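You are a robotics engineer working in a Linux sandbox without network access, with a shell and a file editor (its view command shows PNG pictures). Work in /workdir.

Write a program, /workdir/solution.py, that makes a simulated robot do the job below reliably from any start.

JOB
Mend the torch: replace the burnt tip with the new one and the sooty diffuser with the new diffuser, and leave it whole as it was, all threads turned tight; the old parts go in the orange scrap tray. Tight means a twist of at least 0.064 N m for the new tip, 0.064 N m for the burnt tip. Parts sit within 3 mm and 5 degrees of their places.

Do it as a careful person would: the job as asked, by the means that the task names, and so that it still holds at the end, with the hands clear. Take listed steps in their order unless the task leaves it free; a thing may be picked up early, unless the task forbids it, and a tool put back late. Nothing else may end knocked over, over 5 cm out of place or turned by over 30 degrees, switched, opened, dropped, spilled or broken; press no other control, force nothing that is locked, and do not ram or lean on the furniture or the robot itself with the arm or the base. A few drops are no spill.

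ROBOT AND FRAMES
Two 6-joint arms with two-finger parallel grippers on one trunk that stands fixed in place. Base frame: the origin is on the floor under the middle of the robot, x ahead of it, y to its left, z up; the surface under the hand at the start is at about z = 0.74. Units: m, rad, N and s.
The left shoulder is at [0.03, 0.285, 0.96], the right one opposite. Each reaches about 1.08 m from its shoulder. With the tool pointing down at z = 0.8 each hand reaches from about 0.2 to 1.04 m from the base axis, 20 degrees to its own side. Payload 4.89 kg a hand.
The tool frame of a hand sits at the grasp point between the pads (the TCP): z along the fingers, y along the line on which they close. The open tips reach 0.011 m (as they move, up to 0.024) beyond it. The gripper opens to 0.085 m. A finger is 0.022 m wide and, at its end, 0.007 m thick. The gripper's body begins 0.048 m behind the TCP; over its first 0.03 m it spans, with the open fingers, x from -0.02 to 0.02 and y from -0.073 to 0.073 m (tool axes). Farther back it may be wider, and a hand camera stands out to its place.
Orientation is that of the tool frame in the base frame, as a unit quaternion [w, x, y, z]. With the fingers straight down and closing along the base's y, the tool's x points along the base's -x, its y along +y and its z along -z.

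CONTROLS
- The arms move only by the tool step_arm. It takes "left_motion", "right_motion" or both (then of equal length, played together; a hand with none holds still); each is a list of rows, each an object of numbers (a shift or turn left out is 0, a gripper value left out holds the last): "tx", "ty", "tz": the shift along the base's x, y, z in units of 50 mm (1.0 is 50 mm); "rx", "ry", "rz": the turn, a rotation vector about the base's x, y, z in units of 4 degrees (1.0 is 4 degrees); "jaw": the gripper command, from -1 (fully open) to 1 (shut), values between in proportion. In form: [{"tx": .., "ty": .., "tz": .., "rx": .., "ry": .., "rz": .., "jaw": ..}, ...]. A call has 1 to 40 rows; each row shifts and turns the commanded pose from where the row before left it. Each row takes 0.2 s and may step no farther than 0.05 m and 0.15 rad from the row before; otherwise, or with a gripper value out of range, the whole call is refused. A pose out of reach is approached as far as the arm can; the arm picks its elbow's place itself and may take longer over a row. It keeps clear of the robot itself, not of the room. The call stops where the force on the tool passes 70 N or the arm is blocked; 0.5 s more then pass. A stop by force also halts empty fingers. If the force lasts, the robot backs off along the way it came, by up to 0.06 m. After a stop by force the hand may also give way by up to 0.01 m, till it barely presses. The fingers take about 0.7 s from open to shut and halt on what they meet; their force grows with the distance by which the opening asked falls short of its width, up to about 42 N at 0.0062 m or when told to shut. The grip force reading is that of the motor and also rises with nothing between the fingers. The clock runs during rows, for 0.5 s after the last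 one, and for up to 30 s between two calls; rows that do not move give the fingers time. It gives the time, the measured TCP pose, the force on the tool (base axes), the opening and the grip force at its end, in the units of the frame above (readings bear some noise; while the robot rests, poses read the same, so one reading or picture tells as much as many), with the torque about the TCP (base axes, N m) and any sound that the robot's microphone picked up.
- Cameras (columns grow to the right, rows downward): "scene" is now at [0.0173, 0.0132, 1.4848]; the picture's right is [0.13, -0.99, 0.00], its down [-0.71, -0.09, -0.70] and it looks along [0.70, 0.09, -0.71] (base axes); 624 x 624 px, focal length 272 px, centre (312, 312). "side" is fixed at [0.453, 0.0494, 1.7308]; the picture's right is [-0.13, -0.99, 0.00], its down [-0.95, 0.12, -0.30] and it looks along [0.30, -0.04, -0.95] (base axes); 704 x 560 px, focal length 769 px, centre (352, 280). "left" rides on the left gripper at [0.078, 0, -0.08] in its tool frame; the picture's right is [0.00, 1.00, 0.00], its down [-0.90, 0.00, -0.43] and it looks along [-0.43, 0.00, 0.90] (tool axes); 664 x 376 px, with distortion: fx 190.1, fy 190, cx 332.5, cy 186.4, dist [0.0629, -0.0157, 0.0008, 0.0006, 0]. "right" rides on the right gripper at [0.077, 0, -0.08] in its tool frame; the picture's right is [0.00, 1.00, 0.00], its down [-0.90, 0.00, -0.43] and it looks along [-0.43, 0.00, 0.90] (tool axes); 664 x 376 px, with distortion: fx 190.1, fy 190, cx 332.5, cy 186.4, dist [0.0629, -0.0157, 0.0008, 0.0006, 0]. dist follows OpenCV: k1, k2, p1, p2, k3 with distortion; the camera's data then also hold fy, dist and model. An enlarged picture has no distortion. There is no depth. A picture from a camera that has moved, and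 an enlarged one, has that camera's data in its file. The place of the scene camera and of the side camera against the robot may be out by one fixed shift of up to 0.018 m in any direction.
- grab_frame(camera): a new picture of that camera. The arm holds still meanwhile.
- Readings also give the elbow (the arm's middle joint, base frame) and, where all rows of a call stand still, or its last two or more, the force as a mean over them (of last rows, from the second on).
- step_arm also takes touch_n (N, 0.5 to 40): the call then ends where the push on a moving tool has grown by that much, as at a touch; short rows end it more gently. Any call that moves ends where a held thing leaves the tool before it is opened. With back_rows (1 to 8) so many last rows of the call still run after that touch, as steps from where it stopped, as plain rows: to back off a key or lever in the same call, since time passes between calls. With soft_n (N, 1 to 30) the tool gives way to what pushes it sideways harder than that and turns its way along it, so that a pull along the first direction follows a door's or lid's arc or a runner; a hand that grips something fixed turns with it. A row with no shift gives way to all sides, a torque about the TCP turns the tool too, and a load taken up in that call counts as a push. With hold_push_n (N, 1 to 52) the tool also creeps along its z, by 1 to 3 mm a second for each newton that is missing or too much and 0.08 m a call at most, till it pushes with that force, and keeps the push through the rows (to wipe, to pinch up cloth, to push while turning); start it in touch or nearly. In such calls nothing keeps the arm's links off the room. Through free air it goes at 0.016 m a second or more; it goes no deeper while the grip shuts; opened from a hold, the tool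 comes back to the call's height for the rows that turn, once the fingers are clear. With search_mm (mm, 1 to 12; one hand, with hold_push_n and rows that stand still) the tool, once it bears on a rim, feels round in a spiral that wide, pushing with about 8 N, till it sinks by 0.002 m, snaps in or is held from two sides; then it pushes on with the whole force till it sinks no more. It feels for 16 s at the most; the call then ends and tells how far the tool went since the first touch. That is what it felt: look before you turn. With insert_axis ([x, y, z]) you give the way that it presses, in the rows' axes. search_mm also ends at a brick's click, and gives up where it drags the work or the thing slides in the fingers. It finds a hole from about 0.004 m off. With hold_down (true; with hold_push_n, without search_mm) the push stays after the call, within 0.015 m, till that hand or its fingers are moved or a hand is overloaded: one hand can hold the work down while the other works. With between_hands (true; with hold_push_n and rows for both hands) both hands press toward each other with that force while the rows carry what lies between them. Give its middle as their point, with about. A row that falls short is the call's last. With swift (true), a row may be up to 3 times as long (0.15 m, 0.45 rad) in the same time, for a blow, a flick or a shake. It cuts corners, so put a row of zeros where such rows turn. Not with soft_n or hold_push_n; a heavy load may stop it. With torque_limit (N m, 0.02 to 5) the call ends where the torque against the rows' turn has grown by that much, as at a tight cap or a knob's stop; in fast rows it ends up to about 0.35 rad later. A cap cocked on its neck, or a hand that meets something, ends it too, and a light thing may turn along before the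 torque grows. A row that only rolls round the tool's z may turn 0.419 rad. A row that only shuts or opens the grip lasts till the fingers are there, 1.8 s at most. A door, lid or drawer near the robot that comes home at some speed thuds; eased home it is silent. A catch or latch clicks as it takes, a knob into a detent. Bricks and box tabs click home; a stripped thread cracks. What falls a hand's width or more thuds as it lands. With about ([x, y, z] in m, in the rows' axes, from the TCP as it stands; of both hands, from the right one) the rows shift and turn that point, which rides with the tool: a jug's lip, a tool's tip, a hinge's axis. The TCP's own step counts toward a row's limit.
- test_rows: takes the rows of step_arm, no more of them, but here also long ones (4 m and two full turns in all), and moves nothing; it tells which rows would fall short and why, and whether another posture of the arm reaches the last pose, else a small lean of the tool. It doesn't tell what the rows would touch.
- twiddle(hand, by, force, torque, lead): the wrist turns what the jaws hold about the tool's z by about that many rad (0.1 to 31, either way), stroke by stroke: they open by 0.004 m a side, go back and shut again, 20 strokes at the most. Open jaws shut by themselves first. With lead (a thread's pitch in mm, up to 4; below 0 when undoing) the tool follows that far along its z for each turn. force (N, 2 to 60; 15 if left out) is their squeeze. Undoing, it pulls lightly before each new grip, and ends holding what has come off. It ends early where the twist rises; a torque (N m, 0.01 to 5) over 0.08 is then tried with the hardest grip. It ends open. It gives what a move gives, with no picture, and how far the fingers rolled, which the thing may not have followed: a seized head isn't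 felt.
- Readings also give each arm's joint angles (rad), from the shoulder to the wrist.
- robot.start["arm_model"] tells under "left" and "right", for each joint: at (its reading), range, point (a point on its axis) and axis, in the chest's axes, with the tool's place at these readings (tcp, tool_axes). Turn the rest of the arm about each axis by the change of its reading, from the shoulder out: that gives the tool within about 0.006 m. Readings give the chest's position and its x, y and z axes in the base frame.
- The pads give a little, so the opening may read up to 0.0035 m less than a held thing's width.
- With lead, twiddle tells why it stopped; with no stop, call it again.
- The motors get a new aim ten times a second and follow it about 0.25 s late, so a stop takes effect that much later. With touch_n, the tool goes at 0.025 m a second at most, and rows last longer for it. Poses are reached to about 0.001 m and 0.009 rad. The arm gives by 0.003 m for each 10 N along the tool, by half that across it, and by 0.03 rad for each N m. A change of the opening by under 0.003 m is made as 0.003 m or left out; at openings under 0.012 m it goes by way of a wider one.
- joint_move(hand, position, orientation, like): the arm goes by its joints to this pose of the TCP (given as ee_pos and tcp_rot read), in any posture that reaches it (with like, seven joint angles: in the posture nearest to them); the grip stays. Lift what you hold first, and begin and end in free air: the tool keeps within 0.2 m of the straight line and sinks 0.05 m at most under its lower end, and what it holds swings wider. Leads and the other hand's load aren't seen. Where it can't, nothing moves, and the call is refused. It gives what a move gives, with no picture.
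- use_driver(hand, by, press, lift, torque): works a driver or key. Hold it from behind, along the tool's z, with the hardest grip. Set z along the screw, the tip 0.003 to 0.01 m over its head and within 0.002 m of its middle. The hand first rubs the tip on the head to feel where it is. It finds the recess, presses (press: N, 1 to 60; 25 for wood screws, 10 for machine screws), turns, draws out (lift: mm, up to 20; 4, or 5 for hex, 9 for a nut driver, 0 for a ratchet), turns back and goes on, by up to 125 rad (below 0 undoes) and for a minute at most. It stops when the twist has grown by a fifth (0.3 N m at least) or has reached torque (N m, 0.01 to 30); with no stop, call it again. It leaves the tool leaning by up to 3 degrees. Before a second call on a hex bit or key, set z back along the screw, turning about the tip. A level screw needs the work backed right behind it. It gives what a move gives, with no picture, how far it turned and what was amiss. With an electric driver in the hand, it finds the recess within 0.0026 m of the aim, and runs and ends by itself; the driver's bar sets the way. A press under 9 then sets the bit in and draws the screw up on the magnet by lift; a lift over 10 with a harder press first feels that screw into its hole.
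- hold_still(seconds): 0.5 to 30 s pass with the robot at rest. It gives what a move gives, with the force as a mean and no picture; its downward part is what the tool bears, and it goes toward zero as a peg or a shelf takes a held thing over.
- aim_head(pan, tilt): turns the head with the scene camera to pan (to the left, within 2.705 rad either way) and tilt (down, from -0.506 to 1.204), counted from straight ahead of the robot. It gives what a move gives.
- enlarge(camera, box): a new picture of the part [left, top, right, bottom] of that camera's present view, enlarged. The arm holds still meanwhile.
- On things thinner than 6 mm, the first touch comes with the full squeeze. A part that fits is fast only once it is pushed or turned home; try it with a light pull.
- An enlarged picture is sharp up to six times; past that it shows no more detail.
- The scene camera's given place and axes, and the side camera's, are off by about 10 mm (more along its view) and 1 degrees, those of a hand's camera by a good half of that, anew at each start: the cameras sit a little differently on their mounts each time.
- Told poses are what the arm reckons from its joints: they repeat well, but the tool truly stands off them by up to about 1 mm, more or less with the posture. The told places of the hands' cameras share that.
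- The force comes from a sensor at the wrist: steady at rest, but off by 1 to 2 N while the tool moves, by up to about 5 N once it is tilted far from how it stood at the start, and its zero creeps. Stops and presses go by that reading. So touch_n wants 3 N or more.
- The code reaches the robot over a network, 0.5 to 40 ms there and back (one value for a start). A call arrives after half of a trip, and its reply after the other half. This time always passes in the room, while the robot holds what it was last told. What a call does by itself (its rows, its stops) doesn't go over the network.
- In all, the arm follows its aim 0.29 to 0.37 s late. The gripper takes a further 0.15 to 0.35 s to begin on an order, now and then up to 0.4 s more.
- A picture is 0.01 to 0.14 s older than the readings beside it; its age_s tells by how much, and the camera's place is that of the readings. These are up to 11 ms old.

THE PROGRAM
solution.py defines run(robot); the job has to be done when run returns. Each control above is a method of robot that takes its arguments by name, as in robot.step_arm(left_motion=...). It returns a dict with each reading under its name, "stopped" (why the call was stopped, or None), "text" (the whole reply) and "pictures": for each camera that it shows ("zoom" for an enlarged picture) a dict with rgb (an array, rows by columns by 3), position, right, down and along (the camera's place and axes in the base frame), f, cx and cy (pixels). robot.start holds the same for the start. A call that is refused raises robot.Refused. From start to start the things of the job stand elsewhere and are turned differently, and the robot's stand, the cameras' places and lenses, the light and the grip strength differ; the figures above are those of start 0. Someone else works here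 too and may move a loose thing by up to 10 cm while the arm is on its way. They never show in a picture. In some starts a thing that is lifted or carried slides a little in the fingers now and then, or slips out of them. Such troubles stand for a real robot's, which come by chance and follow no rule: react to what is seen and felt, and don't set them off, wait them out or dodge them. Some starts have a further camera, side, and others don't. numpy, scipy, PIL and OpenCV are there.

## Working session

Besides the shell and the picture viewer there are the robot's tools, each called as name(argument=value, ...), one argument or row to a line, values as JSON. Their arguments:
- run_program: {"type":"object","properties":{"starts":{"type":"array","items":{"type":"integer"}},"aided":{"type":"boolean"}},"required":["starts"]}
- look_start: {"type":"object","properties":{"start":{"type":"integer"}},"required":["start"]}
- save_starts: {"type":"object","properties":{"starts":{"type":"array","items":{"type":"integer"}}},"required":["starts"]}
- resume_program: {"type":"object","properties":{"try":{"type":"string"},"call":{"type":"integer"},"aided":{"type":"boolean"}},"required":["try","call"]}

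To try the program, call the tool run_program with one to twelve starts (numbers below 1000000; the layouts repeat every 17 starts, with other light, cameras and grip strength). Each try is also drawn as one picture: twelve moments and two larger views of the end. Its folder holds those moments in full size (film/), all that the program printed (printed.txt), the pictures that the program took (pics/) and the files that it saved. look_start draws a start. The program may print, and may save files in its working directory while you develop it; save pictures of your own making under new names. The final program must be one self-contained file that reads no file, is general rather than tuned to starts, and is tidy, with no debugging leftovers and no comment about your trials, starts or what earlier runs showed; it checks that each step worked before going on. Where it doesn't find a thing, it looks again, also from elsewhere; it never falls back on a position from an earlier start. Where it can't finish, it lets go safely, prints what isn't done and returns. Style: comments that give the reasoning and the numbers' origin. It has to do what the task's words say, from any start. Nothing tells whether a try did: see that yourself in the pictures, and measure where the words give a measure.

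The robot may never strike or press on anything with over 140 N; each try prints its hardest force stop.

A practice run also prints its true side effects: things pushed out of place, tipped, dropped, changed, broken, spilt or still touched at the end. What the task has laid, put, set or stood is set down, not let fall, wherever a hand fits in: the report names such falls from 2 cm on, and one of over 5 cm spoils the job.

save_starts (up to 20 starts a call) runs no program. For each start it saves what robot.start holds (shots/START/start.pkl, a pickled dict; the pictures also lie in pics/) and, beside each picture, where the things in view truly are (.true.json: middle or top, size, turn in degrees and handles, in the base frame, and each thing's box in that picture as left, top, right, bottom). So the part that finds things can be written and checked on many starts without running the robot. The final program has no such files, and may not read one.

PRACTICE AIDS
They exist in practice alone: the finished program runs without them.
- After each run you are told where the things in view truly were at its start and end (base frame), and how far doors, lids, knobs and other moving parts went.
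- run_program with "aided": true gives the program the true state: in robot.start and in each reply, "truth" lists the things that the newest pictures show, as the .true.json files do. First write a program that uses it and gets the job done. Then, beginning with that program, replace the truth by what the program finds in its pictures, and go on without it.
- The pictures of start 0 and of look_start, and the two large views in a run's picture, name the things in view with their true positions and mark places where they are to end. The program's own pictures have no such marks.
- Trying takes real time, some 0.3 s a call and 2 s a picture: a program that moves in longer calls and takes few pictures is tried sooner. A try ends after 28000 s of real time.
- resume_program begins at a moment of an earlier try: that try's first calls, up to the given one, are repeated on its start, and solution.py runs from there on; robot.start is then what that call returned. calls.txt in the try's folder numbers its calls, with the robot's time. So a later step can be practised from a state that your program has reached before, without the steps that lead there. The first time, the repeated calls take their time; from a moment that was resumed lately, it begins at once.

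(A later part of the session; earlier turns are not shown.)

```bash
cd /workdir/dev; cat src/2_vision.py
```

```text
# -------------------------------------------------------------------------- vision

def doubled(directions):
    """Directions in a picture, with their angles doubled and their lengths squared."""
    x, y = directions[..., 0], directions[..., 1]
    return np.stack([x * x - y * y, 2 * x * y], axis=-1)


class Camera:
    """What is learnt about one camera during the job."""

    def __init__(self):
        self.mount = np.zeros(6)    # shift and turn from its told place, in its own axes
        self.calibrated = False
        self.table_colour = None


class View:
    """An enlarged, hence undistorted, picture.

    Colours are logarithms of ratios to the blue table top, which cancels the light and
    the camera's cast: `red` is red over green, `warm` red over blue, `light` green.
    Any grey has red 0.25 and warm 0.55; each threshold lies midway between the colour
    sought and its nearest neighbour on the bench.
    """

    def __init__(self, picture, camera):
        self.camera = camera
        self.picture = picture  # DEV
        axes = np.column_stack([picture[k] for k in ("right", "down", "along")])
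        self.told = Pose(picture["position"], Rotation.from_matrix(axes).as_matrix())
        self.focal = picture["f"]
        self.centre = np.array([picture["cx"], picture["cy"]]) - 0.5
        smooth = cv2.GaussianBlur(picture["rgb"].astype(np.float32), (0, 0), 0.8) + 4
        self.tone = np.sqrt(smooth)         # evens out the grain between dark and bright
        r, g, b = cv2.split(np.log(smooth))
        colours = np.dstack([r - g, r - b, g])
        blue = (b - r > 0.3) & (b - g > 0.17)
        if blue.mean() > 0.15:
            camera.table_colour = np.median(colours[blue], axis=0)
        if camera.table_colour is None:
            raise Setback("the table is not in view")
        self.red, self.warm, self.light = cv2.split(colours - camera.table_colour)
        self.usable = np.ones(g.shape, np.uint8)
        # The normals of the edges, doubled so that it does not matter which side is the
        # darker one, spread over a few pixels, and of length 1 if well above the grain.
        down, right = np.gradient(self.tone, 0.5, axis=(0, 1))
        squared = cv2.GaussianBlur(doubled(np.stack([right, down], axis=-1)).sum(axis=2), (0, 0), 2.5)
        self.edges = unit(squared) * ramp(np.sqrt(length(squared)), 0.1, 0.6)[..., None]

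    def table(self):
        return ramp(self.warm, 0.35, 0.2) * ramp(self.light, -0.9, -0.7)

    def foreign(self):
        return 1 - self.table()

    def copper(self):               # red 0.6 to 0.85; yellow and brass have 0.4
        return ramp(self.red, 0.35, 0.49) * (1 - self.yellow())

    def orange(self):               # red 0.9 and more
        return ramp(self.red, 0.55, 0.75)

    def yellow(self):               # green over blue 1.8; copper has 1.0 at most
        return ramp(self.warm - self.red, 1.0, 1.3) * ramp(self.red, 0.7, 0.6)

    def white(self):
        return ramp(self.warm, 0.25, 0.4) * ramp(self.warm, 1.1, 0.9) * ramp(self.light, -0.05, 0.25)

    def black(self):                # a shadow on the table is dark too, but stays blue
        return ramp(self.light, -0.4, -0.7) * ramp(self.warm, 0.1, 0.25)

    def sooty(self):                # brownish; in the tray's glow it has half the tray's red
        return (ramp(self.red, 0.24, 0.33) * ramp(self.light, -1.0, -0.8)
                * ramp(self.red + self.light, 0.7, 0.5))

    def likeness(self, shape):
        """How well each pixel has the shape's colour, from 0 to 1."""
        return np.float32(getattr(self, shape.colour)() * self.usable)

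    def pose(self, mount=None):
        mount = self.camera.mount if mount is None else mount
        return self.told @ Pose(mount[:3], turn(mount[3:]))

    def project(self, points, mount=None):
        q = self.pose(mount).inverse() @ points
        return self.centre + self.focal * q[..., :2] / np.maximum(q[..., 2:], 5 * MM)

    def on_plane(self, pixels, z):
        """Where the rays through the pixels reach the height z."""
        eye = self.pose()
        flat = (np.asarray(pixels, float) - self.centre) / self.focal
        rays = flat @ eye.R[:, :2].T + eye.axis
        return eye.p + rays * (z - eye.p[2]) / np.minimum(rays[..., 2:], -1e-3)

    def scale(self, point):
        """Pixels per metre at that point."""
        eye = self.pose()
        return self.focal / max((point - eye.p) @ eye.axis, 5 * MM)

    def sample(self, image, pixels):
        """The image's values at a list or a grid of pixels."""
        grid = np.float32(pixels).reshape(len(pixels), -1, 2)
        values = cv2.remap(image, grid, None, cv2.INTER_LINEAR, borderMode=cv2.BORDER_REPLICATE)
        return values.reshape(pixels.shape[:-1] + image.shape[2:])

    def silhouette(self, pieces):
        mask = np.zeros_like(self.usable)
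        for piece in pieces:
            cv2.fillConvexPoly(mask, cv2.convexHull(np.int32(self.project(piece).round())), 1)
        return mask

    def ignore(self, pieces, margin):
        """Leave out what these convex pieces cover, and `margin` pixels around."""
        self.usable &= 1 - cv2.dilate(self.silhouette(pieces), disc(margin))


def zoom_for(part, distance=0.17):
    """The enlargement that shows a part with some 30 mm around it from that distance."""
    return 2 * distance / (part.length + 55 * MM)


def disc(radius):
    return cv2.getStructuringElement(cv2.MORPH_ELLIPSE, (2 * int(radius) + 1,) * 2)


def blobs(likeness, smallest):
    """The patches of a likeness as masks, the largest first."""
    mask = cv2.morphologyEx(np.uint8(likeness > 0.5), cv2.MORPH_CLOSE, disc(1))
    _, labels, stats, _ = cv2.connectedComponentsWithStats(mask)
    areas = stats[1:, cv2.CC_STAT_AREA]
    return (np.uint8(labels == i + 1) for i in np.argsort(-areas) if areas[i] >= smallest)


def pixels_of(mask):
    return np.argwhere(mask)[:, ::-1]


def around(mask, width):
    return cv2.dilate(mask, disc(width)) > mask


def open_mouths(view, shape, pose):
    """The mouths of the bore that the camera looks into."""
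    toward_eye = unit(pose.inverse() @ view.pose().p)
    return [mouth for mouth in shape.mouths if toward_eye[2] * np.sign(mouth[0, 2]) > 0.3]


def match(view, likeness, shape, pose, reach):
    """Slide the shape's silhouette up to `reach` pixels.  Gives the best score and its
    shift; the score is 1 if the colour fills the silhouette and ends at its border."""
    pixels = [view.project(pose @ piece) for piece in shape.pieces]
    rim = int(np.clip(2 * MM * view.scale(pose.p), 2, 10))
    corner = np.int32(np.vstack(pixels).min(axis=0)) - rim - 1
    size = np.int32(np.vstack(pixels).max(axis=0)) + rim + 2 - corner
    if size.max() > 2 * max(likeness.shape):
        return 0.0, np.zeros(2)
    inside = np.zeros(size[::-1], np.uint8)
    for piece in pixels:
        cv2.fillConvexPoly(inside, cv2.convexHull(np.int32((piece - corner).round())), 1)
    outside = around(inside, rim)
    for mouth in open_mouths(view, shape, pose):
        cv2.fillConvexPoly(inside, np.int32((view.project(pose @ mouth) - corner).round()), 0)
    template = np.float32(inside / max(inside.sum(), 1) - 0.8 * outside / outside.sum())
    window = cv2.warpAffine(likeness, np.column_stack([np.eye(2), reach - corner]),
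                            tuple(size + 2 * reach), flags=cv2.INTER_NEAREST)
    _, score, _, best = cv2.minMaxLoc(cv2.matchTemplate(window, template, cv2.TM_CCORR))
    return score, np.array(best) - reach


def outline(view, shape, pose):
    """Points along the edges that the view shows: in the shape's frame, as pixels, their
    normals in the picture (away from the material), and whether they border the bore."""
    loops = [(piece, False) for piece in shape.pieces]
    loops += [(mouth, True) for mouth in open_mouths(view, shape, pose)]
    hulls = [cv2.convexHull(np.float32(view.project(pose @ piece))) for piece in shape.pieces]
    found = []
    for number, (points, is_mouth) in enumerate(loops):
        pixels = view.project(pose @ points)
        order = cv2.convexHull(np.float32(pixels), returnPoints=False)[:, 0]
        order = np.append(order, order[0])
        sides = np.diff(pixels[order], axis=0)
        run = np.append(0, np.cumsum(length(sides)))
        stops = np.arange(0, run[-1], min(5, run[-1] / 24) + 1e-6)
        points = np.column_stack([np.interp(stops, run, c) for c in points[order].T])
        spots = view.project(pose @ points)
        normals = unit(sides[np.searchsorted(run, stops, "right") - 1])[:, ::-1] * (1, -1)
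        outward = np.sign(np.sum((spots - pixels.mean(axis=0)) * normals, axis=1))
        normals *= outward[:, None] * (-1 if is_mouth else 1)
        others = [] if is_mouth else hulls[:number] + hulls[number + 1:]
        seen = np.array([all(cv2.pointPolygonTest(hull, tuple(spot), True) < -2 for hull in others)
                         for spot in spots], bool)
        found.append((points[seen], spots[seen], normals[seen], np.full(seen.sum(), is_mouth)))
    return [np.concatenate(column) for column in zip(*found)]


def best_shift(views, likenesses, shape, pose, shifts):
    """Try the pose at each of the shifts.  Gives the best merit, rated as that of a Fit
    by colour and edges in all the views together, and the pose that has it."""
    merits = np.zeros(len(shifts))
    for view, likeness in zip(views, likenesses):
        points, _, normals, is_mouth = (column[::2] for column in outline(view, shape, pose))
        spots = view.project(pose @ points + shifts[:, None])
        outer, step = spots[:, ~is_mouth], 1.5 * MM * view.scale(pose.p) * normals[~is_mouth]
        merits += np.mean(view.sample(likeness, outer - step) - 0.8 * view.sample(likeness, outer + step), axis=1)
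        merits += 2 * np.mean(np.sum(view.sample(view.edges, spots) * doubled(normals), axis=2), axis=1)
    return merits.max() / len(views), pose.shifted(shifts[merits.argmax()])


def nearest_edges(view, likeness, spots, normals, is_mouth, reach):
    """How far along each normal the picture's edge lies, and how clear it is (0 to 1).
    An outer edge has the thing's colour on its inner side; a bore is darker than its rim."""
    steps = np.arange(-reach - 3, reach + 3.1, 0.5)
    lines = spots[:, None] + steps[None, :, None] * normals[:, None]
    tone, like = view.sample(view.tone, lines), view.sample(likeness, lines)
    steps = steps[6:-6]
    change = tone[:, 8:-4] - tone[:, 4:-8]                  # across 2 pixels
    strength = length(change)
    outer = np.sqrt(strength) * (0.1 + like[:, :-12]) * (1.2 - like[:, 12:])
    inner = np.sqrt(np.maximum(-change.sum(axis=2), 0))
    merit = np.where(is_mouth[:, None], inner, outer) * np.exp(-0.5 * (steps / reach) ** 2)
    before, here, after = strength[:, :-2], strength[:, 1:-1], strength[:, 2:]
    merit = merit[:, 1:-1] * ((here > before) & (here >= after))
    best = np.arange(len(spots)), merit.argmax(axis=1)
    peak = 0.25 * (before - after)[best] / np.minimum((before - 2 * here + after)[best], -1e-6)
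    in_picture = ((spots > 4) & (spots < np.array(likeness.shape[::-1]) - 5)).all(axis=1)
    clear = ramp(here[best], 0.25, 0.8) * (merit[best] > 0) * in_picture    # grain gives about 0.25
    return steps[1:-1][best[1]] + np.clip(peak, -0.25, 0.25), clear


class Fit:
    """The pose at which a shape's outline lies on the edges in all the views.

    The pose may leave `guess` by about `shift` and `lean` (each one number, or one per
    axis of the guess).  With `calibrate`, the camera's mount is fitted along with it.
    `reach` is how far off, in metres, the guess may look in a picture.  `score` is the
    match of its colour, `sharp` the share of the outline that has its edge.
    """

    MOUNT_DOUBT = np.repeat([6 * MM, 0.6 * DEG], 3)     # from the robot's data
    EDGE_REACH = (24, 20, 16, 12, 9, 6, 4, 3, 3)        # pixels, round by round
    WORTH = 12      # a view's edges share their errors: they count as this many readings

    def __init__(self, views, shape, guess, shift, lean=0.0, reach=10 * MM, calibrate=False):
        self.views, self.shape, self.guess = views, shape, guess
        self.likenesses = [view.likeness(shape) for view in views]
        self.camera = views[0].camera
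        self.doubt = np.concatenate([np.broadcast_to(shift, 3), np.broadcast_to(lean, 3),
                                     self.MOUNT_DOUBT * calibrate])
        self.values = np.append(np.zeros(6), self.camera.mount)
        self.pose = guess
        for coarse_reach in (reach, reach / 2) if reach else ():
            self.improve(self.coarse_targets(coarse_reach), tolerance=100)
        for edge_reach in np.minimum(self.EDGE_REACH, 4 + int(3 * MM * views[0].scale(self.pose.p))):
            targets = self.edge_targets(edge_reach)
            self.improve(targets, tolerance=edge_reach / 3)
        self.sharp = np.mean([self.agreement(view, *target) for view, target in zip(views, targets)])
        self.score = self.score_as(shape)

    def pose_for(self, values):
        return self.guess @ Pose(values[:3], turn(values[3:6]))

    def coarse_targets(self, reach):
        targets = []
        for view, likeness in zip(self.views, self.likenesses):
            points, spots, normals, is_mouth = outline(view, self.shape, self.pose)
            pixels = int(min(reach * view.scale(self.pose.p), 330)) + 1
            _, shift = match(view, likeness, self.shape, self.pose, pixels)
            targets.append((points, spots + shift, normals, ~is_mouth))
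        return targets

    def edge_targets(self, reach):
        targets = []
        for view, likeness in zip(self.views, self.likenesses):
            points, spots, normals, is_mouth = outline(view, self.shape, self.pose)
            offsets, clear = nearest_edges(view, likeness, spots, normals, is_mouth, reach)
            targets.append((points, spots + offsets[:, None] * normals, normals, clear))
        return targets

    def improve(self, targets, tolerance):
        """Gauss-Newton steps in which edges beyond `tolerance` pixels count little."""
        def misses(values):
            pose = self.pose_for(values)
            return np.concatenate([
                np.sum((view.project(pose @ points, values[6:]) - goals) * normals, axis=1)
                for view, (points, goals, normals, _) in zip(self.views, targets)])

        free = np.flatnonzero(self.doubt)
        nudges = np.diag(self.doubt)[free]
        shares = np.concatenate([clear * self.WORTH / len(clear) for *_, clear in targets])
        noise = np.clip(tolerance, 1, 6)
        for _ in range(3):
            miss = misses(self.values)
            weights = shares / (1 + (miss / tolerance) ** 2) / noise ** 2
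            slopes = np.array([(misses(self.values + 0.01 * nudge) - miss) / 0.01 for nudge in nudges])
            step = np.linalg.solve(slopes * weights @ slopes.T + np.eye(len(free)),
                                   slopes @ (weights * miss) + self.values[free] / self.doubt[free])
            self.values = self.values - np.clip(step, -3, 3) @ nudges
        self.pose = self.pose_for(self.values)
        self.camera.mount = self.values[6:]

    def agreement(self, view, points, goals, normals, clear):
        miss = np.sum((view.project(self.pose @ points) - goals) * normals, axis=1)
        return np.mean(clear * np.exp(-(miss / (1 + 0.2 * MM * view.scale(self.pose.p))) ** 2))

    def score_as(self, shape):
        return np.mean([match(view, view.likeness(shape), shape, self.pose, 1)[0] for view in self.views])

    def is_twin(self):
        """An old part and the new one differ in colour alone."""
        return self.shape in TWINS and self.score_as(TWINS[self.shape]) > self.score

    def merit(self):
        return self.score + 2 * self.sharp

    def is_good(self):
        """A true fit has edges nearly all round, even where a shadow spoils the colour."""
        return self.score > 0.15 and self.merit() > 1.6


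def fit_sliding(views, part, guess, slides):
    """The fit of a part that may have gone along its axis by any of the `slides` (mm), and
    a little sideways.  Pictures from above tell a lean poorly, so a fit that leans is
    taken only if it is clearly the better one."""
    likenesses = [view.likeness(part) for view in views]

    def fit(lean, shift, doubt):
        start = guess @ Pose((0, 0, 0), turn([0, lean * DEG, 0]))
        shifts = lattice(np.arange(-int(shift), shift + 0.5), np.arange(-2, 2.1, 0.5), slides) @ start.R.T
        start = best_shift(views, likenesses, part, start, shifts)[1]
        return Fit(views, part, start, np.array([shift, 1.5, 3]) * MM, (doubt * DEG, doubt * DEG, 0), reach=0)

    straight, askew = fit(0, 0.2, 0.3), max((fit(lean, 2, 5) for lean in (-16, -8, 8, 16)), key=Fit.merit)
    log("   straight %.2f %.2f askew %.2f %.2f" % (straight.score, straight.sharp, askew.score, askew.sharp), (guess.inverse() @ askew.pose).p * 1e3, (guess.inverse() @ askew.pose).axis)  # DEV
    leans = askew.pose.axis @ guess.axis < np.cos(4 * DEG)
    return askew if leans and askew.merit() > straight.merit() + 0.3 else straight


def fit_resting(views, part, point, floors):
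    """The fit of a part that stands, stands on its head or lies within 25 mm of the point."""
    attitudes = [Pose(at_height(point, part.length / 2))]
    if not part.reversible:
        attitudes.append(Pose(attitudes[0].p, turn([np.pi, 0, 0])))
    attitudes += [Pose(at_height(point, part.radius), axes_along(level(yaw * DEG)))
                  for yaw in range(90, 270 if part.reversible else 450, 12)]
    likenesses = [view.likeness(part) for view in views]
    shifts = lattice(np.linspace(-25, 25, 41), np.linspace(-25, 25, 41), np.array(floors) / MM)
    rated = sorted((best_shift(views, likenesses, part, pose, shifts) for pose in attitudes),
                   key=lambda rating: -rating[0])
    log("   resting", np.round([r for r, _ in rated[:5]], 2))  # DEV
    return max((Fit(views, part, pose, 5 * MM, (6 * DEG, 4 * DEG, 0) if pose.axis[2] == 0 else 0, reach=0)
                for _, pose in rated[:4]), key=Fit.merit)


def find_bracket(view, table_z):
    """The middle of the torch's yellow bracket, or None.  The leaflet shows yellow ones
    too, but only the real one has the table around it."""
    best, most = None, 0.15
    table = view.table()
    for blob in blobs(view.yellow(), 30):
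        middle = view.on_plane(pixels_of(blob).mean(axis=0), table_z + BRACKET_MIDDLE[2])
        scale = view.scale(middle)
        if 25 * MM < np.sqrt(blob.sum()) / scale < 75 * MM:         # it looks about 48 mm square
            share = table[around(blob, 35 * MM * scale)].mean()
            if share > most:
                best, most = middle, share
    return best


def find_torch(views, table_z):
    """The torch's frame to about a centimetre, by the last of the views, or None.  It is
    turned about the bracket till the nozzle covers copper in all of them."""
    brackets = [find_bracket(view, table_z) for view in views]
    if any(bracket is None for bracket in brackets):
        return None
    coppers = [view.copper() for view in views]

    def frame(bracket, yaw):
        return Pose(bracket, turn(yaw * UP)) @ Pose(-BRACKET_MIDDLE)

    def score(yaw):
        return np.mean([match(view, copper, NOZZLE, seated(frame(bracket, yaw), NOZZLE),
                              int(6 * MM * view.scale(bracket)))[0]
                        for view, copper, bracket in zip(views, coppers, brackets)])

    yaw = max(np.arange(0, 360, 5) * DEG, key=score)
    return frame(brackets[-1], yaw) if score(yaw) > 0.25 else None


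def seated(torch, part, raised=0.0):
    """The pose of a part in its place on the torch, or so much above it."""
    return torch @ Pose((part.seat + raised) * UP - part.foot)


def white_border(view, table_z):
    """The points that have white on their far side and the table on their near side."""
    border = view.on_plane(pixels_of(around(np.uint8(view.table() > 0.5), 1)), table_z)
    border = border[::len(border) // 3000 + 1]
    away = 8 * MM * unit((border - view.pose().p) * (1, 1, 0))
    return border[(view.sample(view.white(), view.project(border + away)) > 0.5)
                  & (view.sample(view.table(), view.project(border - away)) > 0.5)]


def find_leaflet(view, table_z):
    """The leaflet's frame, or None.  Its lower edge is a straight white border as long as
    the card is wide.  Unlike the table's own edge, it has table behind both its ends."""
    points, behind = white_border(view, table_z), lattice((30, 60, 90), (-300, -260, 260, 300), [0])
    best, least = None, 60 * MM
    while len(points) > 40:
        ends = points[np.linspace(0, len(points) - 1, 25).astype(int)]
        on_line = max((length(np.cross(points - a, unit(b - a))) < 4 * MM
                       for a, b in itertools.combinations(ends, 2)), key=np.sum)
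        line, points = points[on_line], points[~on_line]
        along = np.linalg.svd(line - line.mean(axis=0), full_matrices=False)[2][0]
        run = np.sort((line - line.mean(axis=0)) @ along)
        # The torch may hide a stretch, but a wider gap is the end of the card.
        run = max(np.split(run, np.flatnonzero(np.diff(run) > 0.12) + 1), key=len)
        middle = line.mean(axis=0) + along * (run[0] + run[-1]) / 2
        back = np.cross(along, UP)
        pose = Pose(middle, turn(bearing(back * (back @ (middle - view.pose().p))) * UP))
        misfit = abs(run[-1] - run[0] - LEAFLET_WIDTH)
        is_amid_table = view.sample(view.table(), view.project(pose @ behind)).mean() > 0.7
        if misfit < least and len(run) > 40 and is_amid_table:
            best, least = pose, misfit
    return best


def refine_leaflet(view, leaflet):
    """The leaflet's frame, moved on to the stretch of its edge that a closer view shows."""
    back, along, _ = (leaflet.inverse() @ white_border(view, leaflet.p[2])).T
    near = (abs(back) < 40 * MM) & (abs(along) < LEAFLET_WIDTH / 2)
    if near.sum() < 40:
        return leaflet
    slope, offset = siegelslopes(back[near], along[near])
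    return leaflet @ Pose((offset, 0, 0), turn(-slope * UP))


def find_oblong(view, shape, table_z):
    """The pose of the tray or the block: a patch of its colour and size amid the table."""
    size = np.ptp(np.vstack(shape.pieces), axis=0)
    table = view.table()
    for blob in itertools.islice(blobs(view.likeness(shape), 100), 12):
        points = view.on_plane(pixels_of(blob), table_z + size[2] / 2)[:, :2]
        middle, sides, angle = cv2.minAreaRect(np.float32(points))
        if (0.6 < max(sides) / size[0] < 1.5 and 0.6 < min(sides) / size[1] < 2
                and table[around(blob, 8)].mean() > 0.4):
            yaw = (angle + 90 * (sides[1] > sides[0])) * DEG
            fit = Fit([view], shape, Pose(at_height(middle, table_z), turn(yaw * UP)),
                      shift=(20 * MM, 20 * MM, 0), lean=(0, 0, 15 * DEG))
            if fit.is_good():
                return fit.pose
    return None
```

```bash
cd /workdir/dev; cat src/3_arm.py
```

```text
# ---------------------------------------------------------------------------- arms

OPEN = 85 * MM
FINGERTIP = 24.4 * MM       # beyond the TCP, once the fingers are half shut or more
FINGER_HALF = 11 * MM       # half a finger's width
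TOUCH = 4.0                 # N; the force reads up to 2 N off while the tool moves


def fingertip(width):
    """The fingers swing on links of 57 mm, so they draw back as they open."""
    return FINGERTIP - 57 * MM + np.sqrt((57 * MM) ** 2 - (width / 2 - 5.5 * MM) ** 2)


def finger_pieces(width):
    """The fingers, their links and the palm as convex sets of points in the tool's frame."""
    inner, end = width / 2 / MM, fingertip(width) / MM
    pad = box((-11, inner + 1, end - 38), (11, inner + 7, end)).corners()
    back = box((-7.5, inner + 7, end - 45), (7.5, inner + 13, end - 6)).corners()
    links = np.vstack([box((-19, inner + 1, end - 50), (19, inner + 26, end - 40)).corners(),
                       box((-19, 7, -80), (19, 72, -55)).corners()])
    palm = box((-20, 0, -80), (20, 25, -48)).corners()
    return [piece * (1, side, 1) for piece in (pad, back, links, palm) for side in (-1, 1)]


def hand_balls(width):
    """The hand as balls (x, y, z, radius) in the tool's frame: true to size at the
    fingertips, a few mm generous farther back."""
    inner, end = width / 2 / MM, fingertip(width) / MM
    finger = [(x, inner + y, end, 0) for x in (-11, -5.5, 0, 5.5, 11) for y in (0, 7)]
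    for x, back in itertools.product((-7.5, 0, 7.5), (4, 10, 16, 23, 30)):
        finger += [(x, inner + 3.5, end - back, 3.5), (x, inner + 10, end - back - 4, 4)]
    for x, share in itertools.product((-9, 9), (0, 0.25, 0.5, 0.75, 1)):
        z = end - 48 + share * (-10 - end)
        finger += [(x, inner + 14 + share * (y - inner - 14), z, 13) for y in (15, 38, 62)]
    finger += [(x, y, z, 17) for x in (-7, 7) for y in (8, 25, 42, 58) for z in (-59, -74)]
    body = [(0, 0, z, radius) for z, radius in ((-112, 45), (-130, 46), (-155, 46), (-180, 46),
                                                (-215, 55), (-260, 60))]
    body += [(84, 0, -92, 27), (55, 0, -105, 14)]           # the camera and its stalk
    body += [(-42, 0, z, 24) for z in (-85, -105, -130)]    # the cable's box, opposite
    return np.vstack([finger, np.array(finger) * (1, -1, 1, 1), body]) * MM


class Arm:
    """One arm with its gripper and camera."""

    def __init__(self, robot, side):
        self.robot, self.side = robot, side
        self.camera = Camera()
        self.lens = robot.start["pictures"][side]
        self.held = None            # the part in the fingers ...
        self.in_hand = None         # ... and its pose in the tool's frame
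        self.heard = ""  # DEV
        self.read(robot.start)
        self.aim = self.pose        # rows count from the commanded pose, so it is tracked
        self.eye = self.pose.inverse() @ Pose(
            self.lens["position"], np.column_stack([self.lens[k] for k in ("right", "down", "along")]))

        model = robot.start["arm_model"][side]
        base, shoulder, _, elbow, forearm_end, wrist, hand = np.array(model["point"])
        hinge = np.array(model["axis"][1]) * np.sign(np.cross(UP, hand - base) @ model["axis"][1])
        self.base = base + robot.start["chest position"]
        self.sideways = (hand - base) @ hinge       # of the hand, out of the arm's plane
        self.upper_arm = length(np.cross(elbow - shoulder, hinge))
        self.forearm = length(np.cross(forearm_end - elbow, hinge))
        self.wrist_link = abs((hand - wrist) @ model["axis"][5])
        self.hand_link = abs((wrist - model["tcp"]) @ model["axis"][6])
        self.roll_range = model["range"][6][1]

    def read(self, reply):
        """Take in a reply's readings, and notice if the held part is gone."""
        w, x, y, z = reply[self.side + "_tcp_rot"]
        self.pose = Pose(reply[self.side + "_ee_pos"], Rotation.from_quat([x, y, z, w]).as_matrix())
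        self.width = reply[self.side + "_grip_width"]
        self.force = np.array(reply.get(self.side + "_mean force", reply[self.side + "_force"]))  # DEV
        self.twist = reply[self.side + "_ft_torque"][2]
        self.heard += str(reply.get("heard", ""))  # DEV
        trace(self, reply)  # DEV
        if self.held and self.width < 2 * self.held.radius - 6 * MM:    # the pads give by 3.5 mm
            part, self.held, self.aim = self.held, None, self.pose
            raise Slipped(part, (self.pose @ self.in_hand).p)

    # What the arm can do.

    def ahead(self, point):
        """The yaw at which the wrist is in the middle of its roll over that point."""
        out = (point - self.base)[:2]
        return bearing(out) - np.arcsin(np.clip(self.sideways / length(out), -1, 1))

    def angles(self, pose):
        """A pose's yaw, counted within the wrist's roll, and its tilt."""
        ahead = self.ahead(pose.p)
        return (ahead + wrap(bearing(pose.R[:, 1]) - np.pi / 2 - ahead),
                np.arctan2(-pose.R[2, 0], -pose.R[2, 2]))

    def links(self, pose, spare=0):
        """Balls along the wrist and the forearm at that pose, or None if it is out of reach.
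        With `spare`, the elbow and the roll have to stay a little short of their ends."""
        hand = pose.p - self.hand_link * pose.axis
        hinge = level(self.ahead(hand) + np.pi / 2)
        outward = unit(np.cross(pose.axis, hinge))
        wrist = hand - self.wrist_link * outward
        forearm_end = wrist - self.sideways * hinge
        span = length(forearm_end - self.base)
        roll = np.arccos(np.clip(-outward @ pose.R[:, 0], -1, 1))
        if (not 0.3 < span < self.upper_arm + self.forearm - (3 + 2 * spare) * MM
                or roll > self.roll_range - 0.2 * spare):
            return None
        inward = unit(self.base - forearm_end)
        rise = np.arccos((span ** 2 + self.forearm ** 2 - self.upper_arm ** 2) / (2 * span * self.forearm))
        to_elbow = np.cos(rise) * inward + np.sin(rise) * np.cross(hinge, inward)
        centres = [wrist, (wrist + forearm_end) / 2] + [forearm_end + s * to_elbow for s in (0, 0.08, 0.16)]
        return np.column_stack([centres, np.full(len(centres), 65 * MM)])

    def reaches(self, pose):
        return self.links(pose, spare=1) is not None

    def balls(self, poses, width):
        """The room that the arm and its load take up at these poses; None if it can't get there."""
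        links = [self.links(pose) for pose in poses]
        if any(link is None for link in links):
            return None
        hand = hand_balls(width)
        if self.held:
            hand = np.vstack([hand, np.pad(self.in_hand @ self.held.skin, ((0, 0), (0, 1)))])
        return np.vstack(links + [np.column_stack([pose @ hand[:, :3], hand[:, 3]]) for pose in poses])

    def within_reach(self, pose):
        """The pose, drawn toward the shoulder as far as it takes."""
        inward = -level(bearing(pose.p - self.base))
        return next((near for near in (pose.shifted(s * inward) for s in np.arange(0, 0.5, 5 * MM))
                     if self.reaches(near)), pose)

    def upright(self, point, roll=0.0):
        """The pose with the fingers straight down at that point."""
        return Pose(point, tool_axes(self.ahead(point) + roll))

    def line(self, start, goal, shares):
        """Poses on the straight way; the wrist rolls the way round that its stops allow."""
        first, last = np.array(self.angles(start)), np.array(self.angles(goal))
        return [Pose(start.p + s * (goal.p - start.p), tool_axes(*(first + s * (last - first))))
                for s in shares]

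    # Moving.

    def rows(self, poses):
        rows = []
        for before, after in zip([self.aim] + poses, poses):
            steps = np.append((after.p - before.p) / (50 * MM), turn_between(before.R, after.R) / (4 * DEG))
            rows.append(dict(zip(("tx", "ty", "tz", "rx", "ry", "rz"), map(float, steps))))
        return rows

    def follow(self, poses, **options):
        """Pass through the poses, one a row.  Tells whether something stopped the arm."""
        for first in range(0, len(poses), 40):
            batch = poses[first:first + 40]
            reply = self.robot.step_arm(**{self.side + "_motion": self.rows(batch)}, **options)
            self.aim = batch[-1]
            self.read(reply)
            if reply["stopped"]:
                self.aim = self.pose
                return True
        return False

    def move(self, *corners, step=40 * MM):
        """Go through free air, easing in and out of each leg, and come to rest: the arm
        follows 0.35 s late, and a picture is up to 0.14 s older than its readings."""
        poses, start = [], self.aim
        for goal in corners:
            swing = length(np.subtract(self.angles(goal), self.angles(start)))
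            count = int(np.pi / 2 * max(length(goal.p - start.p) / step, swing / 0.13)) + 1
            poses += self.line(start, goal, (1 - np.cos(np.arange(1, count + 1) * np.pi / count)) / 2)
            start = goal
        stopped = self.follow(poses + poses[-1:] * 2)
        shift, angle = length(self.pose.p - self.aim.p), length(turn_between(self.aim.R, self.pose.R))
        if shift > 3 * MM or angle > DEG:       # well beyond the arm's 1 mm and 0.009 rad
            self.aim = self.pose
        if stopped or shift > 6 * MM or angle > 3 * DEG:
            raise Setback("the %s arm was held up on its way" % self.side)

    def settle(self, goal):
        """Take out what the joints' friction leaves of the last millimetre."""
        for _ in range(3):
            miss = goal.p - self.pose.p
            if length(miss[:2]) < 0.5 * MM and abs(miss[2]) < MM:
                break
            self.follow([self.aim.shifted(0.8 * miss)] * 3)

    def feel(self, shift, step=2 * MM, force=TOUCH):
        """Go straight by `step` a row till the force is met.  Tells whether it was."""
        start, count = self.aim, int(length(shift) / step) + 1
        met = self.follow([start.shifted(shift * (i + 1) / count) for i in range(count)], touch_n=force)
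        if met:     # the commanded pose stays on its line, as far along as the tool got
            self.aim = Pose(start.p + unit(shift) * ((self.pose.p - start.p) @ unit(shift)), self.aim.R)
        return met

    def feel_round(self):
        """Let the robot spiral the held part off a rim and into its hole, pushing lightly."""
        self.read(self.robot.step_arm(**{self.side + "_motion": [{}] * 10}, hold_push_n=8, search_mm=3))
        self.aim = self.pose

    def set_fingers(self, width):
        if width == 0 or abs(width - self.width) > 3 * MM:      # smaller changes aren't made
            jaw = float(np.clip(1 - 2 * width / OPEN, -1, 1))
            self.read(self.robot.step_arm(**{self.side + "_motion": [{"jaw": jaw}]}))

    def take(self, part, pose, across):
        """Shut the fingers on the part at that pose, where it is `across` wide."""
        self.set_fingers(0)
        if not -4 * MM < self.width - across < 2 * MM:
            self.set_fingers(max(across, self.width) + 12 * MM)
            raise Setback("the fingers did not close on the " + part.name)
        in_hand = self.pose.inverse() @ pose
        self.held, self.in_hand = part, Pose(in_hand.p * (1, 0, 1), in_hand.R)     # the pads centre it

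    def let_go(self):
        """Open a little; gives the pose in which the part is left."""
        self.held, pose = None, self.pose @ self.in_hand
        self.set_fingers(self.width + 10 * MM)
        return pose

    def twiddle(self, pitch, **options):
        """Turn a thread (out, for a pitch below 0) till the robot stops; gives its reason.
        One call does two and a half turns, so four are more than the tip's thread has."""
        for _ in range(4):
            reply = self.robot.twiddle(hand=self.side, by=float(np.copysign(31, pitch)), lead=pitch / MM, **options)
            self.read(reply)
            self.aim = self.pose
            if reply["stopped"]:
                break
        return reply["stopped"] or ""

    # Looking.

    def enlarge(self, middle, zoom):
        height, width = self.lens["rgb"].shape[:2]
        half = np.array([width, height]) / (2 * zoom)
        middle = np.clip(middle, half, (width, height) - half)
        corners = [int(round(c)) for c in (*(middle - half), *(middle + half))]
        reply = self.robot.enlarge(camera=self.side, box=corners)
        trace(None, reply)  # DEV
        view = View(reply["pictures"]["zoom"], self.camera)
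        if self.camera.calibrated:
            view.ignore([self.pose @ piece for piece in finger_pieces(self.width)], 1)
        return view

    def look(self, point, zoom):
        """A picture with that point in its middle."""
        q = (self.pose @ self.eye).inverse() @ point
        return self.enlarge((self.lens["cx"], self.lens["cy"]) + self.lens["f"] * q[:2] / q[2], zoom)


class Slipped(Setback):
    """The held part has left the fingers near that point."""

    def __init__(self, part, point):
        super().__init__("the %s slipped out of the fingers" % part.name)
        self.part, self.point = part, point
```

```bash
cd /workdir/dev; cat src/4_bench.py
```

```text
# --------------------------------------------------------------------------- bench

ROLLS = [0.0] + [side * roll * DEG for roll in range(15, 151, 15) for side in (1, -1)]
OVERHEAD = NOZZLE.length + 12 * MM      # a hand this high clears any loose thing, seen or not


def lowest(balls):
    return (balls[:, 2] - balls[:, 3]).min()


class Bench:
    """Where the things were last seen, and what room that leaves an arm."""

    def __init__(self):
        self.table_z = TABLE_ROUGHLY
        self.places = {}            # shape: pose; a part that is held or lost has none

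    def room(self, balls, but=()):
        """The least distance from the balls to any thing."""
        return min((solid.placed(pose).distance(balls[:, :3]) - balls[:, 3]).min()
                   for shape, pose in self.places.items() if shape not in but for solid in shape.solids)

    def in_tray(self, point):
        inside = TRAY_INSIDE.placed(self.places[TRAY])
        return inside.distance(at_height(point, inside.pose.p[2])[None])[0] < 0

    def on_torch(self, pose):
        offset = pose.p - self.places[TORCH].p
        return length(offset[:2]) < 25 * MM and offset[2] > NOZZLE.seat

    def floors(self, point):
        """The heights on which a part may rest at that point."""
        if self.in_tray(point):
            return [self.table_z + TRAY_FLOOR]
        plate = PLATE.solids[0].placed(self.places[PLATE])
        if plate.distance(at_height(point, plate.pose.p[2])[None])[0] < 10 * MM:
            return [self.table_z, self.table_z + PLATE_TOP]
        return [self.table_z]

    def sweep(self, arm, start, goal, width):
        """The balls along a straight move, in steps of 12 mm and 0.08 rad."""
        swing = length(np.subtract(arm.angles(goal), arm.angles(start)))
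        count = int(max(length(goal.p - start.p) / (12 * MM), swing / 0.08)) + 2
        return arm.balls(arm.line(start, goal, np.linspace(0, 1, count)[1:]), width)

    def route(self, arm, goal, width=None):
        """The corners of a clear way, or None: up as far as need be, across, and down."""
        ends, width = (arm.aim, goal), width or arm.width
        for height in np.arange(min(end.p[2] for end in ends), self.table_z + 0.42, 15 * MM):
            first, last = (end if end.p[2] >= height else arm.within_reach(Pose(at_height(end.p, height), end.R))
                           for end in ends)
            across = self.sweep(arm, first, last, width)
            if across is None or lowest(across) < self.table_z + OVERHEAD or self.room(across) < 10 * MM:
                continue
            down = self.sweep(arm, last, goal, width)
            if down is not None and self.room(down) > 4 * MM:
                return [corner for corner in (first, last) if corner not in ends] + [goal]
        return None

    def approach(self, arm, pose, width, rise, but=(), margin=2.5 * MM):
        """A route to `rise` above the pose, if the hand can go straight down to it from
        there with the fingers that wide apart; else None.  The fingertips keep `margin`
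        from all things, the bulkier parts a fifth of their size more."""
        column = [pose.shifted(z * UP) for z in np.linspace(0, rise, 4)]
        if not all(map(arm.reaches, column)):
            return None
        balls = arm.balls(column, width) * (1, 1, 1, 1.2)
        if lowest(balls) < self.table_z - 2 * MM or self.room(balls, but) < margin:
            return None
        return self.route(arm, column[-1], width)

    def is_hidden(self, point, eye, but):
        beam = [[*(point + s * unit(eye - point)), 8 * MM] for s in np.arange(0.015, length(eye - point), 0.008)]
        return self.room(np.array(beam), [PLATE, but]) < 0

    def viewpoints(self, arm, part, point):
        """Two poses, 60 degrees of roll or more apart, that give a free view of the point.
        A slant view is best: from above, a tip looks much the same either way up."""
        rated = []
        for height, short, roll in itertools.product((0.105, 0.15, 0.2), (0.075, 0), ROLLS):
            pose = arm.upright(at_height(point, self.table_z + height), roll)
            pose = arm.within_reach(pose @ Pose((short, 0, 0)))
            if arm.reaches(pose) and self.room(arm.balls([pose], OPEN)) > 14 * MM:
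                hidden = self.is_hidden(point, (pose @ arm.eye).p, part)
                rated.append((hidden + height - short + 0.01 * abs(roll), roll, pose))
        pairs = [(a, b) for a, b in itertools.combinations(rated, 2) if abs(a[1] - b[1]) > 59 * DEG]
        best = min(pairs, key=lambda pair: pair[0][0] + pair[1][0], default=())
        return [pose for _, _, pose in reversed(best)]

    def sightings(self, view, part):
        """Points at which a patch of the part's colour and size lies on the bench; those
        that are near and just the right size come first."""
        ground = np.maximum(view.table(), view.silhouette(
            [self.places[shape] @ piece for shape in (PLATE, TRAY) for piece in shape.pieces]))
        top_area, side_area = np.pi * part.radius ** 2, 2 * part.radius * part.length
        rated = []
        for blob in itertools.islice(blobs(view.likeness(part), 12), 40):
            point = view.on_plane(pixels_of(blob).mean(axis=0), self.table_z + part.length / 3)
            area = blob.sum() / view.scale(point) ** 2
            if 0.4 * top_area < area < 2 * (top_area + side_area) and ground[around(blob, 5)].mean() > 0.3:
                rated.append((abs(np.log(area / side_area)) + length(point - view.pose().p) / 0.1, point))
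        return [point for _, point in sorted(rated, key=lambda sighting: sighting[0])]

    def hide_others(self, view, part):
        """Blank out the known things that might be taken for the part."""
        alike = {"copper": (NOZZLE, NEW_TIP, TRAY), "black": (BLOCK, TORCH, NOZZLE),
                 "white": (TORCH, SOOTY_DIFFUSER), "sooty": (TORCH, NOZZLE, NEW_DIFFUSER)}
        for shape in alike[part.colour] + (LEAFLET,):
            if shape in self.places and shape is not part:
                pose = self.places[shape]
                view.ignore([pose @ piece for piece in shape.pieces], min(2 + 2 * MM * view.scale(pose.p), 10))


def grasps(arm, part, pose):
    """Poses of the tool that have the part between the pads, with its width between them.

    Best is a grip from above along the axis.  Next come grips from which a quarter turn
    stands the part up or lays it down; the camera would hit the table beyond 35 degrees
    of tilt its way, so that turn is split into 30 and 60.  Then come those that merely
    get the part out of a distant or tight spot, last with the very edge of the pads.
    """
    diameter, heading = 2 * part.radius, bearing(pose.axis)
    if abs(pose.axis[2]) > 0.7:
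        point, depth = pose.p + (part.bare + 10 * MM - part.length / 2) * UP, 10 * MM
        tilts = (0, 15, -15, 30, -30, -45) if pose.axis[2] > 0 else (30, -60, 0)
        options = [(arm.ahead(point) + roll, tilt, diameter) for tilt in tilts for roll in ROLLS]
    else:
        point, depth = pose @ (part.foot + part.waist * UP), min(part.radius - MM, 10 * MM)
        options = [(heading + np.pi, 30, diameter), (heading, -60, diameter)]
        options += [(heading + quarters * np.pi / 2, tilt, across)
                    for both, across in (((2, 0), diameter), ((1, 3), part.length))
                    for tilt in (0, 10, -10, 20, -20, 30, -30, -45, -60) for quarters in both]
    middle = at_height(pose.p, point[2])
    core = middle + np.outer((-0.2, 0, 0.2), part.length * pose.axis)      # the pads must cover some of it
    for aside, (yaw, tilt, across) in itertools.product((0, 4, -4, 7, -7, 9.5, -9.5, 15, -15), options):
        # The fingertips go `depth` below `point`.  A tilted pad holds with its lowest
        # corner, so that `point` lies `inset` from the pad's side.
        sin, cos = abs(np.sin(tilt * DEG)), np.cos(tilt * DEG)
        inset = depth / max(2 * sin, depth / FINGER_HALF)
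        on_pad = np.sign(tilt) * (FINGER_HALF - inset), 0, fingertip(across) - (depth - inset * sin) / cos
        axes = tool_axes(yaw, tilt * DEG)
        grasp = Pose((point if across == diameter else middle) - axes @ on_pad + aside * MM * level(yaw), axes)
        x, _, z = (grasp.inverse() @ core).T
        if aside == 0 or np.any((abs(x) < FINGER_HALF - MM) & (z < fingertip(across) - MM)):
            yield grasp, across


def standing_tilt(arm):
    """The tilt of the tool at which the held part is upright."""
    return np.arctan2(-arm.in_hand.axis[0], -arm.in_hand.axis[2])


def resting_poses(arm, spots):
    """Poses of the tool that rest the held part on one of the spots: standing if the grip
    allows, else lying, else at whatever tilt gets the hand there.  The grip that stands a
    lying part up comes from its top end, so that end had better not point far away."""
    tilts = [wrap(standing_tilt(arm) + quarter * np.pi / 2) for quarter in (0, 1, -1)]
    tilts = [tilt for tilt in tilts if -68 * DEG < tilt < 38 * DEG and abs(arm.in_hand.axis[1]) < 0.7]
    for tilt, spot in itertools.product(tilts + [0, 15 * DEG, 30 * DEG], spots):
        ahead = arm.ahead(spot)
        for axes in sorted((tool_axes(ahead + roll, tilt) for roll in ROLLS),
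                           key=lambda axes: axes @ arm.in_hand.axis @ level(ahead) > 0.4):
            part = Pose((0, 0, 0), axes) @ arm.in_hand
            yield Pose(spot - at_height(part.p, (part @ arm.held.skin)[:, 2].min()), axes)
```

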